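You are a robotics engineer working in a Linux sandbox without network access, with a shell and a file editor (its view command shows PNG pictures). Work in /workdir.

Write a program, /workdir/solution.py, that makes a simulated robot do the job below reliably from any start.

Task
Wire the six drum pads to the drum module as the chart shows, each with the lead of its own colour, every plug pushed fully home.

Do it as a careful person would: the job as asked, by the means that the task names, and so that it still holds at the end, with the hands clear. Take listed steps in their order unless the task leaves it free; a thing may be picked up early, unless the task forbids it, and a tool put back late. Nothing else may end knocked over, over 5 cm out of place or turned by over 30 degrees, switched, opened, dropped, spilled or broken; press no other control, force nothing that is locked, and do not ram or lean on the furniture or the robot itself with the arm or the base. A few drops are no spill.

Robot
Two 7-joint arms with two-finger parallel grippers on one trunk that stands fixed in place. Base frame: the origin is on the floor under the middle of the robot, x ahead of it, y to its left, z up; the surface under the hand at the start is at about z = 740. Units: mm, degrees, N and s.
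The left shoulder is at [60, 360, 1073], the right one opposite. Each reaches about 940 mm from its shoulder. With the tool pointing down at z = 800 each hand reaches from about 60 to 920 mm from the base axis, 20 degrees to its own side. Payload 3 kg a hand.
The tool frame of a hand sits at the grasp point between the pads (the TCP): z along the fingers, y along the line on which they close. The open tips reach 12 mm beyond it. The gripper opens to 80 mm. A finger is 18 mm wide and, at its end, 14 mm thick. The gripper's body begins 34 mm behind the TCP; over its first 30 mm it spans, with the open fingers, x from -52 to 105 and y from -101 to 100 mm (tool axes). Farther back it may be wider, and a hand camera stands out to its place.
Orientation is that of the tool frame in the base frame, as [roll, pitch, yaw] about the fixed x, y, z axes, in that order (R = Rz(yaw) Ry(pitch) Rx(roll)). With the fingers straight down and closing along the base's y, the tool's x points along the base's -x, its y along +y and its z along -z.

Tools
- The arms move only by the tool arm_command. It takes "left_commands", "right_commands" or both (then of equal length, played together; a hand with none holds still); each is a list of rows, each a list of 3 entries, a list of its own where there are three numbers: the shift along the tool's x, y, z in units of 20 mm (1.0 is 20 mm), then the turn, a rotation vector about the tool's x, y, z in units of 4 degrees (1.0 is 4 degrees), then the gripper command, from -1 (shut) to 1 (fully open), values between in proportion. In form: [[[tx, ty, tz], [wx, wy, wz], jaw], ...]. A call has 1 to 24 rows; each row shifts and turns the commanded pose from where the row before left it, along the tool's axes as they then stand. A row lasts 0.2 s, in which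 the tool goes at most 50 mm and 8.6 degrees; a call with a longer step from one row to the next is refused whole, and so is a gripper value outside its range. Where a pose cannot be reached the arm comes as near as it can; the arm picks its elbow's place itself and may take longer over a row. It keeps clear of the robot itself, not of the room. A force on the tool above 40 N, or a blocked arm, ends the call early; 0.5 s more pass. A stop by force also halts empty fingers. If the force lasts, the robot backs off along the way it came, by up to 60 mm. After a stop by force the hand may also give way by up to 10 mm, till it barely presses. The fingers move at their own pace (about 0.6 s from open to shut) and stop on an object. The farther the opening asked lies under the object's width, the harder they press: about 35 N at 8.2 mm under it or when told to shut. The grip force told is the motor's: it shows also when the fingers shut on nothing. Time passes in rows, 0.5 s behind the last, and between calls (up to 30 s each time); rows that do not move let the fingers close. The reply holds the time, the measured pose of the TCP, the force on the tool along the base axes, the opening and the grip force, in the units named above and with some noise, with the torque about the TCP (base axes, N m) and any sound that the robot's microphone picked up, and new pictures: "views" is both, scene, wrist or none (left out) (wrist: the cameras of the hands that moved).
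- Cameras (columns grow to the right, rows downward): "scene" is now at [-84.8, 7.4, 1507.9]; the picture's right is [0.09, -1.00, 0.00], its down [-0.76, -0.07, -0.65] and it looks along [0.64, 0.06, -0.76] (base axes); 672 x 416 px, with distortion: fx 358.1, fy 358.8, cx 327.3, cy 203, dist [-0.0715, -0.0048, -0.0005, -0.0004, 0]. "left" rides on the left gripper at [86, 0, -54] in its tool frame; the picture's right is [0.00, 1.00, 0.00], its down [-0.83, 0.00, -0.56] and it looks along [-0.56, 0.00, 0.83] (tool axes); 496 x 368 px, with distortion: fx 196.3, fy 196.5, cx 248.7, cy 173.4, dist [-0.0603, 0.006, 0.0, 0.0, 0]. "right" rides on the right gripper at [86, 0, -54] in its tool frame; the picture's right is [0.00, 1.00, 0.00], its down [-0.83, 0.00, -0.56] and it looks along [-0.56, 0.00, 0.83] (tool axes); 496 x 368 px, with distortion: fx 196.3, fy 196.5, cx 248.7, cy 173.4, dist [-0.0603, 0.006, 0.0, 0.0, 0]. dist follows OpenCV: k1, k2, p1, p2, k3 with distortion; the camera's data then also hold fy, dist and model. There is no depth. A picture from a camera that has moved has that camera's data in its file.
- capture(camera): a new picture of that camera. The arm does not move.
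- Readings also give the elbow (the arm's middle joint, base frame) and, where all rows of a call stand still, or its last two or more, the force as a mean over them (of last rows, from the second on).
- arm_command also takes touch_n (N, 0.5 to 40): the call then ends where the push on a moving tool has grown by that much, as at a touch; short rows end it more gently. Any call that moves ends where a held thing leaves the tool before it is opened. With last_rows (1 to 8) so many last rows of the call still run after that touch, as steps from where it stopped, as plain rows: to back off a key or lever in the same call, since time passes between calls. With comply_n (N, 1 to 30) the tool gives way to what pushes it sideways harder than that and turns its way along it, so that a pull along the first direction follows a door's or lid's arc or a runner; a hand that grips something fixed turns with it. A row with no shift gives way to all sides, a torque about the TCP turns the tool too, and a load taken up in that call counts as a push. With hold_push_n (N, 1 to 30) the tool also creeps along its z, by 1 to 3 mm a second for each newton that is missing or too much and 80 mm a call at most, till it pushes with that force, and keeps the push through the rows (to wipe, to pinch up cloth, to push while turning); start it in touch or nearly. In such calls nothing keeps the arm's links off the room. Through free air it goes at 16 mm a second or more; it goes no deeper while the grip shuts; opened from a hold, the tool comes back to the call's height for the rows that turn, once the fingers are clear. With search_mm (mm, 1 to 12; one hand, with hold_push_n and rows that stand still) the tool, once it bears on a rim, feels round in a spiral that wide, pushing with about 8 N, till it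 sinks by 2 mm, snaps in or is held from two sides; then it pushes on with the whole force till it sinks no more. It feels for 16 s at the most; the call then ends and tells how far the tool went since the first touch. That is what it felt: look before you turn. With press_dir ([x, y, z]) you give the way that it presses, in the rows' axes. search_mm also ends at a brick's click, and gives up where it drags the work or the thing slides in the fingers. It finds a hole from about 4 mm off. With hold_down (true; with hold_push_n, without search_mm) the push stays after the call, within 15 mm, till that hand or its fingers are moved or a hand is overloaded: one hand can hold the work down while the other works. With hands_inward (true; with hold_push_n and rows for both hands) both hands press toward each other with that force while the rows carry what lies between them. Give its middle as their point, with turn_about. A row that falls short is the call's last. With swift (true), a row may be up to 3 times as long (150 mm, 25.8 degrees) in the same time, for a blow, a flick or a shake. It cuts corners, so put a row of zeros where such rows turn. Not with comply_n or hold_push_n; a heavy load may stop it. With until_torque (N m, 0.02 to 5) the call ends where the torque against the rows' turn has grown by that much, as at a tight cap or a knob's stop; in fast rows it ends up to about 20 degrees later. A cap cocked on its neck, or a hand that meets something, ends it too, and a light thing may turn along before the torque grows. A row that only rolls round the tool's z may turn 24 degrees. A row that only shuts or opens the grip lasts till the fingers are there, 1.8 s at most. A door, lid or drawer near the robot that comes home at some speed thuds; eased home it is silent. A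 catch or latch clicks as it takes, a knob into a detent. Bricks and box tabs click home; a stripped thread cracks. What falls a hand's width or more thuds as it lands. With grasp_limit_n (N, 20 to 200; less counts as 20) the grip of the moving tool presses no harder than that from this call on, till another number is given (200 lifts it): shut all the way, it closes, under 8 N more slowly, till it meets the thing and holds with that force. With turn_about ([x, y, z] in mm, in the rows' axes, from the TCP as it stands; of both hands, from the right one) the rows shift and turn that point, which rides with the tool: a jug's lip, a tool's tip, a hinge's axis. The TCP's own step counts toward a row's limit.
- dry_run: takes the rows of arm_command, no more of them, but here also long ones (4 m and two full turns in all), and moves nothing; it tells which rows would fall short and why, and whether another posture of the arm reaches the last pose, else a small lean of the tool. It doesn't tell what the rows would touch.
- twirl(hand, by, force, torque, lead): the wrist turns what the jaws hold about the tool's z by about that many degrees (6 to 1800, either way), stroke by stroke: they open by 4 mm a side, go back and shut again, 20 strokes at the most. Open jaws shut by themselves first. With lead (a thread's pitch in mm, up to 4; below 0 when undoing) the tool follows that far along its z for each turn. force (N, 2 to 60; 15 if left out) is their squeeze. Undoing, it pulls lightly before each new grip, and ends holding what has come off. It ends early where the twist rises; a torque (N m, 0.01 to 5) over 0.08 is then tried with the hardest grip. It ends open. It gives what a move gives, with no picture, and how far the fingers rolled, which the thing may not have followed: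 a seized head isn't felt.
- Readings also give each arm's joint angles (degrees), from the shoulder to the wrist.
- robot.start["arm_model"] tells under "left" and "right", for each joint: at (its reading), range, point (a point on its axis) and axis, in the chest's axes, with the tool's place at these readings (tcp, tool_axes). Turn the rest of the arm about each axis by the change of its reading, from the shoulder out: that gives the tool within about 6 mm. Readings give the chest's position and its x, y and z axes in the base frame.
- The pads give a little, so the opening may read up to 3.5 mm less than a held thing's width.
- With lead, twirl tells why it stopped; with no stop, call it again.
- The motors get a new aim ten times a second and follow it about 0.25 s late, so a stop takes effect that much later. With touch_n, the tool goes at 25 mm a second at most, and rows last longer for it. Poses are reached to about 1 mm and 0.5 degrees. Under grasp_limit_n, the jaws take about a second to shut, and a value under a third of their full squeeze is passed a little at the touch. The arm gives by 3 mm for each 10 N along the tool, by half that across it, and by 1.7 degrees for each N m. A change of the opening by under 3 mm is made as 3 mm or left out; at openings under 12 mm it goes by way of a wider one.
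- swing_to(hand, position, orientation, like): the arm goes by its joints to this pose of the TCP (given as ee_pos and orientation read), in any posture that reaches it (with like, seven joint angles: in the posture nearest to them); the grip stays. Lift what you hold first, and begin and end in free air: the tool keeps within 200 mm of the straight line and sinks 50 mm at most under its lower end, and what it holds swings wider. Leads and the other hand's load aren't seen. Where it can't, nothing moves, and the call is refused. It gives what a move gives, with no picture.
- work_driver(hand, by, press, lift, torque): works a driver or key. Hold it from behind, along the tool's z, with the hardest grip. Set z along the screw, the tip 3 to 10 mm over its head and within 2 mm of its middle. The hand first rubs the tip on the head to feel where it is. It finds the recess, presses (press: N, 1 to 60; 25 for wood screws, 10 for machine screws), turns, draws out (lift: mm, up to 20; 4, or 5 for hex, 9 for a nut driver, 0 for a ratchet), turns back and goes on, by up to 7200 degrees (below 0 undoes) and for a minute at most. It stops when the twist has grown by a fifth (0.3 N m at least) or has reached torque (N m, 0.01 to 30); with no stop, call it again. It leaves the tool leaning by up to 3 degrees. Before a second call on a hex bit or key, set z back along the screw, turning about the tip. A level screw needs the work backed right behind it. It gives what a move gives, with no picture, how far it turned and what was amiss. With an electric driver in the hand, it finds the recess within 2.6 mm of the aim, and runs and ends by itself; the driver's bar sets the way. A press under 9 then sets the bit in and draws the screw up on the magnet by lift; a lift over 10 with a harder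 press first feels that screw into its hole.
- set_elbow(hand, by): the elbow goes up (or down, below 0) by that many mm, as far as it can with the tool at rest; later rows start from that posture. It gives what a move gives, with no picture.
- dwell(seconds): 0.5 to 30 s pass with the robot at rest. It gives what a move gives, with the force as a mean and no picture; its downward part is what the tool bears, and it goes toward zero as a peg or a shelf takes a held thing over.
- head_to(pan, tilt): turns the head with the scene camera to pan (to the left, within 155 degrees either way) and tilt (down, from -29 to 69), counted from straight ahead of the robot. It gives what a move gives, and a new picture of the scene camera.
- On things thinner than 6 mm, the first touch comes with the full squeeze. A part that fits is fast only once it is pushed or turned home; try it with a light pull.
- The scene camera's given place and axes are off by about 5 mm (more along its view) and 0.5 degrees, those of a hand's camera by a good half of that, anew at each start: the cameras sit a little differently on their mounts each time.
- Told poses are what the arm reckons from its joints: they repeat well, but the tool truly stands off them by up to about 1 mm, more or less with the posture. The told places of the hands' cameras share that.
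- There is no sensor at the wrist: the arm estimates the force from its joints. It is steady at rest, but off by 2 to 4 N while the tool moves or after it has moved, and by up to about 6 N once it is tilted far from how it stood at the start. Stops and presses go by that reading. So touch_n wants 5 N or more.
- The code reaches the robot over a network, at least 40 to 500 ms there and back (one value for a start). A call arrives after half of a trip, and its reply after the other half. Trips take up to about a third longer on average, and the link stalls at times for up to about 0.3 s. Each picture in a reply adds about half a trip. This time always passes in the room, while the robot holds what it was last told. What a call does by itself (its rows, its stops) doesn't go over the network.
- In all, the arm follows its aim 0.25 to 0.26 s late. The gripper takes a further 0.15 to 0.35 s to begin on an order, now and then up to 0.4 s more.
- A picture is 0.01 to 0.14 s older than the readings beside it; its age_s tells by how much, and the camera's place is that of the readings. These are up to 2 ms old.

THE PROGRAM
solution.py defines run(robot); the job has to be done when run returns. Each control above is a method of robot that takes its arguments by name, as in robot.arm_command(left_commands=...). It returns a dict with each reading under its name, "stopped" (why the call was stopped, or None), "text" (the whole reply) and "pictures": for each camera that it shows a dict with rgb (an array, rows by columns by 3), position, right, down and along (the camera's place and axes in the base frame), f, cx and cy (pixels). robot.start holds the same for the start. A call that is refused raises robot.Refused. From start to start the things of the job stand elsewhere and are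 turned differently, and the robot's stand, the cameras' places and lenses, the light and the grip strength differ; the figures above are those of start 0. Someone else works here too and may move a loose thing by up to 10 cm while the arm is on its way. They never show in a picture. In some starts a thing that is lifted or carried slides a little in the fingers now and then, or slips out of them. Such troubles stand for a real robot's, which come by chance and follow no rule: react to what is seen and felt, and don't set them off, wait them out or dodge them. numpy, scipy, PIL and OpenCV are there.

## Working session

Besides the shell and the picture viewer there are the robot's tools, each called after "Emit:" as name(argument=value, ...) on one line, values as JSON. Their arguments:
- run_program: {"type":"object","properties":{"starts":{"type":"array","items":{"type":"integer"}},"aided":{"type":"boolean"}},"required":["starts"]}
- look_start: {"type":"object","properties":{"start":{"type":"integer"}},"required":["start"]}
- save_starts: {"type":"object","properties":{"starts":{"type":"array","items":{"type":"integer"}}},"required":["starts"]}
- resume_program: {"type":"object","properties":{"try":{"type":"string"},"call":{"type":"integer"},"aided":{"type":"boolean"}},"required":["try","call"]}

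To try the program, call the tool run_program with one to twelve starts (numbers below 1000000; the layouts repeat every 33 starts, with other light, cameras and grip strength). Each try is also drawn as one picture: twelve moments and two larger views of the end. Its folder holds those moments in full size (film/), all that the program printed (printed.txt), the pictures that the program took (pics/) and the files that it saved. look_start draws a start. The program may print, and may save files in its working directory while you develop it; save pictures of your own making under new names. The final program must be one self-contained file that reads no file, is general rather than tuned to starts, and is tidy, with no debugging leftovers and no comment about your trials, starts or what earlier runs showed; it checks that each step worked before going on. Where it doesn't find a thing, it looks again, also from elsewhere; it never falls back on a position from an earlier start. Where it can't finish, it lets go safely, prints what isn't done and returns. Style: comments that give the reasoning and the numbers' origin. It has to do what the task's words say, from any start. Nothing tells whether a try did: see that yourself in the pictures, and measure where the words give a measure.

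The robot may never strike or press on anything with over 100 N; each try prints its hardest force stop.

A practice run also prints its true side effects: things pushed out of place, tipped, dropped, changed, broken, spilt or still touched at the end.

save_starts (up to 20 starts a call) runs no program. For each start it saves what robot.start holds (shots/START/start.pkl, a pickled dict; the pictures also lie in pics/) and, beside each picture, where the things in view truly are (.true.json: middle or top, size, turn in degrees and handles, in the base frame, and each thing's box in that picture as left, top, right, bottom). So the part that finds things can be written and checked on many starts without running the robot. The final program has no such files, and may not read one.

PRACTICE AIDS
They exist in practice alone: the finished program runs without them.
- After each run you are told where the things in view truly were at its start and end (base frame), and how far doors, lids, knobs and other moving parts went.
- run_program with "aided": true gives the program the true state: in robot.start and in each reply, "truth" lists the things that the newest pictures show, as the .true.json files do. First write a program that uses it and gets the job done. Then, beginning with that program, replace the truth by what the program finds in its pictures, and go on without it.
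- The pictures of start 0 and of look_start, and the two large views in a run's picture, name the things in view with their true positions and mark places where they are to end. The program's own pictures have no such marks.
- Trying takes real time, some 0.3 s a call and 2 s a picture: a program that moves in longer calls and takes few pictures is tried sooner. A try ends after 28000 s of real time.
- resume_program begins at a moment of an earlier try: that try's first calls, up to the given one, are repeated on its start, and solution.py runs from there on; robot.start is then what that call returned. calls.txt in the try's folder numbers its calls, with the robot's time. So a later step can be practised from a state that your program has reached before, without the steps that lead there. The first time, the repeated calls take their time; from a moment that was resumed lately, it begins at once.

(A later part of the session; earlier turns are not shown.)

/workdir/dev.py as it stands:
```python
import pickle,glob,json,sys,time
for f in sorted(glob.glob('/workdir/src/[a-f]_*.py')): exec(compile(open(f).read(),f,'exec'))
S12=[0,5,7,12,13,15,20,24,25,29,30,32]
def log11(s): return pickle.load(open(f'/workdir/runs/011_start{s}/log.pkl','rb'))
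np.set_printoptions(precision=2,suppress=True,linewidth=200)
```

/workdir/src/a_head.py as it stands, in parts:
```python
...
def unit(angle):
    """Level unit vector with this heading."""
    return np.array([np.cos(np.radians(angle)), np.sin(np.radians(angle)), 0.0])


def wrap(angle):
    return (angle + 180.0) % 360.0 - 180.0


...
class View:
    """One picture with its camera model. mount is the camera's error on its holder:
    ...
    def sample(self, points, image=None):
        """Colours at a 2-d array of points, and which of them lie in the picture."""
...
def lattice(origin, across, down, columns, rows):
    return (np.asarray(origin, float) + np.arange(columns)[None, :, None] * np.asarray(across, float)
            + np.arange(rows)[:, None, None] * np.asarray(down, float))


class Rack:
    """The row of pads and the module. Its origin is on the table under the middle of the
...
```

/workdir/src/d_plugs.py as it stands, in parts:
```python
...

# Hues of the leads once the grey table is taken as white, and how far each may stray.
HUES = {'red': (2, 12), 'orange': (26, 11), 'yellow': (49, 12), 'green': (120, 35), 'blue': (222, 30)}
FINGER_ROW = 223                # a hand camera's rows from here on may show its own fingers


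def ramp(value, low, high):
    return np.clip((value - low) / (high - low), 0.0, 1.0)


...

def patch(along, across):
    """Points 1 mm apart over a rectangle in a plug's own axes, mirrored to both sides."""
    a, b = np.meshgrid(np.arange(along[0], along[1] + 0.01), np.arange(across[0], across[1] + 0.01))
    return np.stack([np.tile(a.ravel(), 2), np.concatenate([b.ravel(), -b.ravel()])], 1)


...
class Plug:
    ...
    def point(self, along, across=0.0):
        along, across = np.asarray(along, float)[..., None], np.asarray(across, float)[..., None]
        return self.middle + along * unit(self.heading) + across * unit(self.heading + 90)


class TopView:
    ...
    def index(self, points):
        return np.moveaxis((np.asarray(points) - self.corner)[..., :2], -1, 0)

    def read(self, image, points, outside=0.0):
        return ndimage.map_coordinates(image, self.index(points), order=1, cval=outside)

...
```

View /workdir/v/a.png

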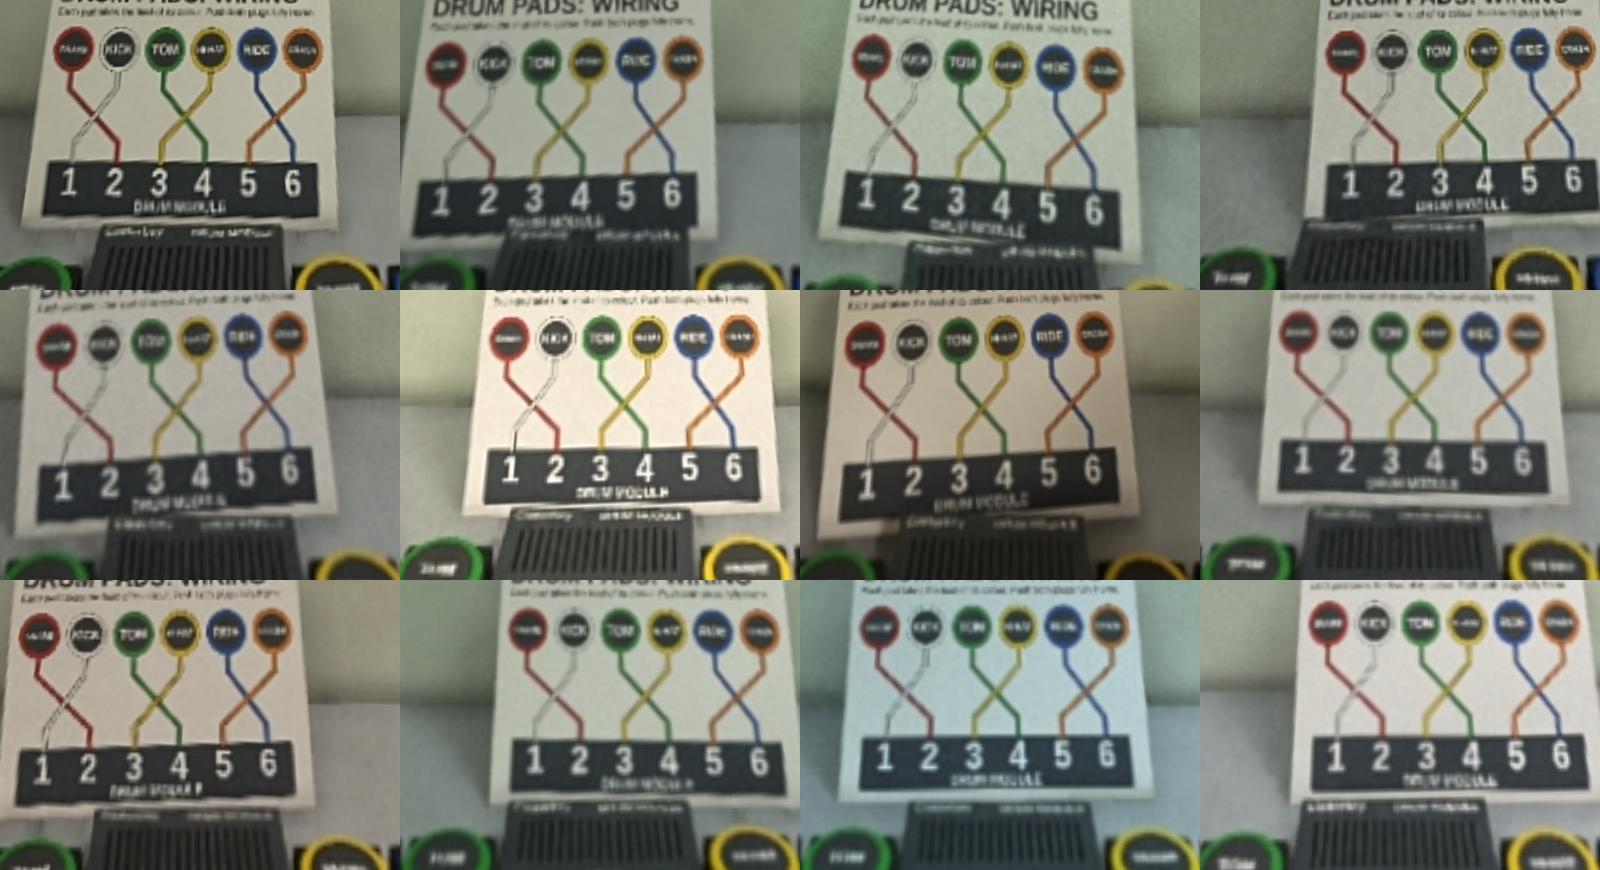

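```bash
cd /workdir && python - <<'E'
s=open('src/d_plugs.py').read()
a=s.index('# Hues of the leads'); b=s.index('def patch')
hues=s[a:b]
s=s[:a]+"FINGER_ROW = 223                # a hand camera's rows from here on may show its own fingers\n\n\n"+s[b:]
open('src/d_plugs.py','w').write(s)
hues=hues.replace("FINGER_ROW = 223                # a hand camera's rows from here on may show its own fingers\n","")
open('src/b_scene.py','w').write('''

# ---------------------------------------------------------------- pads and chart

'''+hues+'''def name_colours(samples):
    """Gives each of six white-balanced colours a different lead's name, or None if they
    don't sort clearly. White is the one without a hue."""
    samples = np.float32(samples)[None]
    hue, saturation, _ = cv2.cvtColor(samples, cv2.COLOR_RGB2HSV)[0].T
    misfit = np.array([2 * saturation / saturation.max() if name == 'white' else
                       np.minimum(np.abs(wrap(hue - HUES[name][0])) / (2 * HUES[name][1]), 2)
                       + 2 * ramp(saturation / saturation.max(), 0.3, 0.1) for name in COLOURS]).T
    rows, columns = linear_sum_assignment(misfit)
    return [COLOURS[c] for c in columns] if misfit[rows, columns].max() < 0.9 else None


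def find_pads(view):
    """The rack and its pads' colours from left to right, or None. Seen from above, each pad
    is a black head (to 32 mm) in a bright rim (36 to 45 mm)."""
    step, columns, rows = 2.0, 800, 350
    corner = np.array([1000.0, 800.0, TABLE + RIM_HEIGHT])
    colours, seen = view.sample(lattice(corner, (0, -step, 0), (-step, 0, 0), columns, rows))
    radius = step * np.hypot(*np.mgrid[-23:24, -23:24])
    rim, head = (radius > 36) & (radius < 45), radius < 32
    bright = np.log(colours.max(axis=2) + 10)
    match = cv2.filter2D(bright, -1, np.float32(rim / rim.sum() - head / head.sum()))
    match = np.minimum(match, 0.7) * ndimage.binary_erosion(seen, iterations=20)
    best = (0.0, None)
    for yaw in np.arange(-30, 30.1, 0.5):
        shifts = np.outer(PAD_PLACES, unit(yaw + 90)) / step
        total = sum(cv2.warpAffine(match, np.float32([[1, 0, dy], [0, 1, dx]]), (columns, rows)) for dx, dy, _ in shifts)
        r, c = np.unravel_index(total.argmax(), total.shape)
        if total[r, c] > best[0]:
            x, y, _ = corner - (step * r, step * c, 0) - RIM_BACK * unit(yaw)
            best = (total[r, c], Rack(x, y, TABLE, yaw))
    score, rack = best
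    if score < 0.35 * len(PAD_PLACES):
        return None
    table = view.sample(lattice(rack.point(30, 300, 0), -5 * rack.left, -5 * rack.inward, 120, 40))[0]
    circle = 40.5 * np.array([unit(angle) for angle in range(0, 360, 6)])
    rims = view.sample(rack.point(-RIM_BACK, PAD_PLACES, RIM_HEIGHT)[:, None] + circle)[0]
    # The brighter half of each circle surely lies on the rim.
    rims = [ring[ring.max(axis=1) >= np.median(ring.max(axis=1))].mean(axis=0) for ring in rims]
    names = name_colours(rims / np.median(table, axis=(0, 1)))
    return names and (rack, names)


def read_chart(view, rack):
    """The colours of the chart's lines where they end at inputs 1 to 6, or None. The chart
    stands behind the module; its inputs are six equal cells of a dark strip on white."""
    step = 2.0
    colours, _ = view.sample(lattice(rack.point(-170, 340, 300), -step * rack.left, -step * UP, 340, 190))
    bright = np.log(colours.mean(axis=2) + 10)
    down, across = step * np.mgrid[-24:25, -100:101]
    best = (0.0,)
    for width in range(305, 366, 10):
        for slant in np.arange(-9, 9.1, 1.5):
            (cos, sin, _) = unit(slant)
            u, v = across * cos + down * sin, down * cos - across * sin
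            area = np.float32((np.abs(u) < width / 2 + 12) & (np.abs(v) < 26))
            paper = area * ((v < 0) | (np.abs(u) > width / 2))
            strip = area - paper
            match = cv2.filter2D(bright, -1, paper / paper.sum() - strip / strip.sum())
            if match.max() > best[0]:
                best = (match.max(), np.unravel_index(match.argmax(), match.shape), width, cos, sin)
    if best[0] < 0.5:
        return None
    _, (row, column), width, cos, sin = best
    ends = []
    for number in range(6):
        # The lines run straight down for their last 20 mm.
        v, u = np.mgrid[-20:-4, -20:21]
        u = u + (number - 2.5) * width / 6
        where = [row + (u * sin + v * cos) / step, column + (u * cos - v * sin) / step]
        cell = np.stack([ndimage.map_coordinates(colours[..., k], where, order=1) for k in range(3)], -1).mean(axis=0)
        cell = cell / np.median(cell, axis=0)
        ends.append(cell[np.ptp(cell, axis=1).argmax()])
    return name_colours(ends)
''')
E
cat > t8.py <<'E'
from dev import *
C=pickle.load(open('cal11.pkl','rb'))
for s in S12:
    v=View(log11(s)[0]['pictures']['scene']); t=time.time(); r=find_pads(v)
    print(s, r and (r[0].origin-C[s,'left'][0], r[0].yaw, ''.join(n[0] for n in r[1])), ''.join(n[0] for n in read_chart(v,r[0]) or '-'),'%.1f'%(time.time()-t))
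txt=''
for s in range(35):
    v=View(pickle.load(open(f'shots/{s}/start.pkl','rb'))['pictures']['scene']); r=find_pads(v)
    txt+=f' {s}:'+('none' if not r else '%.0f,%.0f '%tuple(r[0].origin[:2])+''.join(n[0] for n in r[1])+' '+''.join(n[0] for n in read_chart(v,r[0]) or '-'))
print(txt)
E
python t8.py
```

```text
0 (array([ 2.38, 10.03, -0.99]), 0.0, 'rwgybo') wrygob 1.1
5 (array([-1.4 ,  1.89, -1.07]), 0.0, 'rwgybo') - 1.0
7 (array([-18.62,   4.39,  -0.52]), -1.0, 'rwgybo') wrygob 1.1
12 (array([12.86,  9.46, -1.3 ]), 0.0, 'rwgybo') wrygob 1.1Traceback (most recent call last):
  File "/workdir/t8.py", line 5, in <module>
    print(s, r and (r[0].origin-C[s,'left'][0], r[0].yaw, ''.join(n[0] for n in r[1])), ''.join(n[0] for n in read_chart(v,r[0]) or '-'),'%.1f'%(time.time()-t))
                                                                                                                           ~^^^
TypeError: 'NoneType' object is not subscriptable
```

```bash
cd /workdir && cat > t8b.py <<'E'
from dev import *
C=pickle.load(open('cal11.pkl','rb'))
nc=name_colours
def name_colours(s):
    h=cv2.cvtColor(np.float32(s)[None],cv2.COLOR_RGB2HSV)[0]; print('  ',np.round(h[:,0]).astype(int),h[:,1]); return nc(s)
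import dev; dev.name_colours=name_colours
for s in S12:
    v=View(log11(s)[0]['pictures']['scene']); print(s); r=find_pads(v); read_chart(v,Rack(*C[s,'left'][0],0))
E
python t8b.py
```

```text
0
   [  3  54 121  49 221  26] [0.76 0.03 0.56 0.77 0.71 0.79]
   [216   8  48 114  27 221] [0.02 0.59 0.53 0.3  0.54 0.41]
5
   [  3  40 121  47 221  25] [0.68 0.05 0.55 0.77 0.71 0.78]
   [267   6  48  41 119  25] [0.01 0.28 0.26 0.03 0.12 0.37]
7
   [  4  48 122  49 221  26] [0.59 0.03 0.48 0.76 0.7  0.65]
   [ 93   8  48 116  23 219] [0.01 0.33 0.35 0.21 0.33 0.29]
12
   [  3  39 120  48 221  26] [0.75 0.05 0.54 0.7  0.68 0.71]
   [ 84   7  49 114  25 220] [0.02 0.43 0.31 0.33 0.41 0.39]
13
   [  5   5 113  47 218  15] [0.16 0.28 0.19 0.32 0.15 0.28]
   [199   7  47 112  22 222] [0.01 0.31 0.36 0.17 0.32 0.24]
15
   [  3  66 120  51 221  28] [0.72 0.01 0.52 0.72 0.68 0.74]
   [ 45   8  48 108  26 224] [0.05 0.43 0.44 0.26 0.38 0.31]
20
   [  3 184 122  49 222  26] [0.79 0.03 0.57 0.77 0.73 0.79]
   [195   9  47 106  24 227] [0.01 0.41 0.39 0.26 0.43 0.3 ]
24
   [  3  87 121  51 221  27] [0.74 0.02 0.52 0.72 0.65 0.7 ]
   [ 64   6  49 113  27 221] [0.02 0.32 0.36 0.2  0.32 0.22]
25
   [  4  77 120  50 221  27] [0.72 0.02 0.53 0.71 0.67 0.73]
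   [ 36   8  47 107  25 224] [0.01 0.5  0.39 0.35 0.44 0.27]
29
   [  3  51 122  48 221  25] [0.75 0.03 0.55 0.75 0.7  0.73]
   [261   6  49 119  25 219] [0.01 0.24 0.32 0.16 0.31 0.25]
30
   [188   3 115  48  83 353] [0.03 0.3  0.21 0.45 0.1  0.2 ]
   [180   1  49 135  22 217] [0.02 0.26 0.31 0.22 0.32 0.34]
32
   [ 10   5 113  48  64 353] [0.08 0.3  0.24 0.46 0.16 0.18]
   [186   5  48 121  23  25] [0.01 0.26 0.34 0.19 0.14 0.08]
```

```bash
cd /workdir && python - <<'E'
s=open('src/b_scene.py').read()
s=s.replace('''    radius = step * np.hypot(*np.mgrid[-23:24, -23:24])
    rim, head = (radius > 36) & (radius < 45), radius < 32
    bright = np.log(colours.max(axis=2) + 10)
    match = cv2.filter2D(bright, -1, np.float32(rim / rim.sum() - head / head.sum()))
    match = np.minimum(match, 0.7) * ndimage.binary_erosion(seen, iterations=20)
''','''    down, across = step * np.mgrid[-23:24, -23:24]
    radius, sector = np.hypot(down, across), np.floor(np.arctan2(down, across) * 3 / np.pi) % 6
    bright = np.log(colours.max(axis=2) + 10)
    # A rim is bright all the way round, so its dimmest sixth counts.
    match = np.min([contrast(bright, (radius > 36) & (radius < 45) & (sector == k), radius < 32) for k in range(6)], axis=0)
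    match = np.clip(match, 0, 0.6) * ndimage.binary_erosion(seen, iterations=20)
''').replace('score < 0.35 *','score < 0.25 *')
s=s.replace('''            area = np.float32((np.abs(u) < width / 2 + 12) & (np.abs(v) < 26))
            paper = area * ((v < 0) | (np.abs(u) > width / 2))
            strip = area - paper
            match = cv2.filter2D(bright, -1, paper / paper.sum() - strip / strip.sum())
''','''            beyond, beside = np.abs(u) - width / 2, (v > 0) & (v < 40)
            match = (contrast(bright, (beyond < 0) & (v < 0) & (v > -10), (beyond < 0) & (v > 0) & (v < 10))
                     + contrast(bright, beside & (beyond > 0) & (beyond < 10), beside & (beyond < 0) & (beyond > -10))) / 2
''').replace('np.mgrid[-24:25, -100:101]','np.mgrid[-36:37, -105:106]').replace('range(305, 366, 10)','range(300, 375, 6)')
s=s.replace('def find_pads','''def contrast(image, light, dark):
    """At each pixel, the mean under the mask light less the mean under the mask dark."""
    return cv2.filter2D(image, -1, np.float32(light / light.sum() - dark / dark.sum()))


def find_pads''')
open('src/b_scene.py','w').write(s)
E
python t8.py
```

```text
0 (array([ 4.38, 10.03, -0.99]), 0.0, 'rwgybo') wrygob 2.5
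5 (array([ 0.6 ,  1.89, -1.07]), 0.0, 'rwgybo') wrygob 2.0
7 (array([-18.62,   2.39,  -0.52]), -1.0, 'rwgybo') wrygob 2.4
12 (array([12.86,  9.46, -1.3 ]), 0.0, 'rwgybo') wrygob 1.9
13 (array([1.71, 0.74, 0.81]), 0.0, 'rwgybo') wrygob 1.9
15 (array([14.09, -0.56, -0.88]), 0.0, 'rwgybo') wrygob 2.1
20 (array([ 5.14, 11.39,  0.3 ]), -0.5, 'rwgybo') wrygob 2.3
24 (array([14.59,  2.24, -1.42]), 0.0, 'rwgybo') wrygob 2.4
25 (array([-2.7 , 14.71,  0.14]), 0.5, 'rwgybo') wrygob 2.4
29 (array([12.64,  1.21, -2.3 ]), 0.5, 'rwgybo') wrygob 2.2
30 (array([10.11,  1.64, -0.23]), 0.0, 'rwgybo') wrygob 1.9Traceback (most recent call last):
  File "/workdir/t8.py", line 5, in <module>
    print(s, r and (r[0].origin-C[s,'left'][0], r[0].yaw, ''.join(n[0] for n in r[1])), ''.join(n[0] for n in read_chart(v,r[0]) or '-'),'%.1f'%(time.time()-t))
                                                                                                                           ~^^^
TypeError: 'NoneType' object is not subscriptable
```

```bash
cd /workdir && cat > t8c.py <<'E'
from dev import *
import dev
C=pickle.load(open('cal11.pkl','rb'))
src=open('src/b_scene.py').read().replace("    score, rack = best\n","    score, rack = best\n    print(score,rack.origin,rack.yaw); cv2.imwrite('v/a.png',np.vstack([np.uint8(colours[50:300,...,::-1]),np.uint8(np.dstack([match[50:300]*400]*3))]))\n")
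exec(src)
v=View(log11(32)[0]['pictures']['scene']); print(find_pads(v), C[32,'left'][0])
E
python t8c.py
```

```text
1.1542779 [628. 558. 740.] 0.0
None [619.   -17.1  740.56]
```

View /workdir/v/a.png

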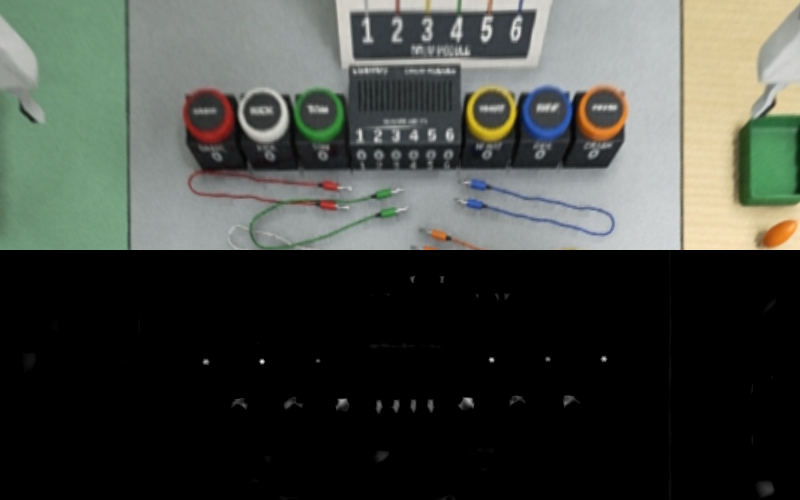

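```bash
cd /workdir && python - <<'E'
s=open('src/b_scene.py').read()
s=s.replace('''    match = np.clip(match, 0, 0.6) * ndimage.binary_erosion(seen, iterations=20)
''','''    match = np.clip(match, 0, 0.6) * ndimage.binary_erosion(seen, iterations=20)
    # The peaks are widened, as the camera's error stretches the row by up to 2 %.
    match = ndimage.gaussian_filter(ndimage.maximum_filter(match, 9), 2)
''')
s=s.replace('''    rims = view.sample(rack.point(-RIM_BACK, PAD_PLACES, RIM_HEIGHT)[:, None] + circle)[0]
    # The brighter half of each circle surely lies on the rim.
    rims = [ring[ring.max(axis=1) >= np.median(ring.max(axis=1))].mean(axis=0) for ring in rims]
''','''    rims = []
    for middle in rack.point(-RIM_BACK, PAD_PLACES, RIM_HEIGHT):
        # Of the circles near the place expected, the one that is bright all round is the rim.
        near = lattice(middle - (10, 10, 0), (2, 0, 0), (0, 2, 0), 11, 11).reshape(-1, 1, 3)
        circles = view.sample(near + circle)[0]
        rims.append(circles[np.percentile(circles.max(axis=2), 10, axis=1).argmax()].mean(axis=0))
''')
open('src/b_scene.py','w').write(s)
E
python t8.py
```

```text
0 (array([ 4.38, 10.03, -0.99]), 0.0, 'rwgybo') wrygob 3.0
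5 (array([ 0.6 ,  1.89, -1.07]), 0.0, 'rwgybo') wrygob 2.4
7 (array([-18.62,   2.39,  -0.52]), -1.0, 'rwgybo') wrygob 2.5
12 (array([12.86,  9.46, -1.3 ]), 0.0, 'rwgybo') wrygob 2.8
13 (array([ 1.71, -1.26,  0.81]), 0.0, 'rwgybo') wrygob 2.7
15 (array([14.09, -0.56, -0.88]), 0.0, 'rwgybo') wrygob 2.1
20 (array([ 5.14, 11.39,  0.3 ]), -0.5, 'rwgybo') wrygob 2.8
24 (array([14.59,  2.24, -1.42]), 0.0, 'rwgybo') wrygob 2.9
25 (array([-2.7 , 14.71,  0.14]), 0.5, 'rwgybo') wrygob 2.6
29 (array([12.64,  1.21, -2.3 ]), 0.5, 'rwgybo') wrygob 2.8
30 (array([10.11,  1.64, -0.23]), 0.0, 'rwgybo') wrygob 2.5
32 (array([11.  ,  8.67, -0.56]), 0.5, 'rwgybo') wrygob 2.3/workdir/src/b_scene.py:102: RuntimeWarning: invalid value encountered in divide
  cell = cell / np.median(cell, axis=0)
Traceback (most recent call last):
  File "/workdir/t8.py", line 9, in <module>
    txt+=f' {s}:'+('none' if not r else '%.0f,%.0f '%tuple(r[0].origin[:2])+''.join(n[0] for n in r[1])+' '+''.join(n[0] for n in read_chart(v,r[0]) or '-'))
                                                                                                                                  ~~~~~~~~~~^^^^^^^^
  File "/workdir/src/b_scene.py", line 104, in read_chart
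    return name_colours(ends)
  File "/workdir/src/b_scene.py", line 29, in name_colours
    rows, columns = linear_sum_assignment(misfit)
                    ~~~~~~~~~~~~~~~~~~~~~^^^^^^^^
ValueError: matrix contains invalid numeric entries
```

```bash
cd /workdir && python - <<'E'
s=open('src/b_scene.py').read()
s=s.replace('''        cell = np.stack([ndimage.map_coordinates(colours[..., k], where, order=1) for k in range(3)], -1).mean(axis=0)
        cell = cell / np.median(cell, axis=0)
''','''        cell = np.stack([ndimage.map_coordinates(colours[..., k], where, order=1, mode='nearest').mean(axis=0)
                         for k in range(3)], -1)
        cell = cell / np.maximum(np.median(cell, axis=0), 1)
''').replace("    hue, saturation, _ = cv2.cvtColor(samples, cv2.COLOR_RGB2HSV)[0].T\n","    hue, saturation, _ = cv2.cvtColor(samples, cv2.COLOR_RGB2HSV)[0].T\n    saturation = saturation / max(saturation.max(), 0.1)\n").replace("saturation / saturation.max()","saturation")
open('src/b_scene.py','w').write(s)
E
sed -i 's/^for s in S12:/for s in []:/' t8.py; python t8.py
```

```text
 0:624,94 rwgybo - 1:676,94 rwgybo wrygob 2:594,-16 rwgybo wrygob 3:672,-20 rwgybo wrygob 4:612,42 rwgybo wrygob 5:none 6:684,92 rwgybo wrygob 7:552,-13 rwgybo wrygob 8:628,-11 rwgybo wrygob 9:718,38 rwgybo - 10:720,26 rwgybo wrygob 11:622,40 rwgybo wrygob 12:none 13:572,-18 rwgybo - 14:718,36 rwgybo wrygob 15:684,84 rwgybo wrygob 16:724,42 rwgybo wrygob 17:714,-18 rwgybo wrygob 18:732,-12 rwgybo wrygob 19:634,-10 rwgybo - 20:524,44 rwgybo wrygob 21:670,-4 rwgybo - 22:636,-10 rwgybo wrygob 23:664,-10 rwgybo rwygob 24:734,-14 rwgybo wrygob 25:668,-0 rwgybo wrygob 26:718,-56 rwgybo wrygob 27:718,82 rwgybo - 28:674,-68 rwgybo - 29:732,-12 rwgybo - 30:730,-14 rwgybo wrygob 31:674,-64 rwgybo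 wrygob 32:630,-10 rwgybo - 33:632,97 rwgybo wrygob 34:672,90 rwgybo wrygob
```

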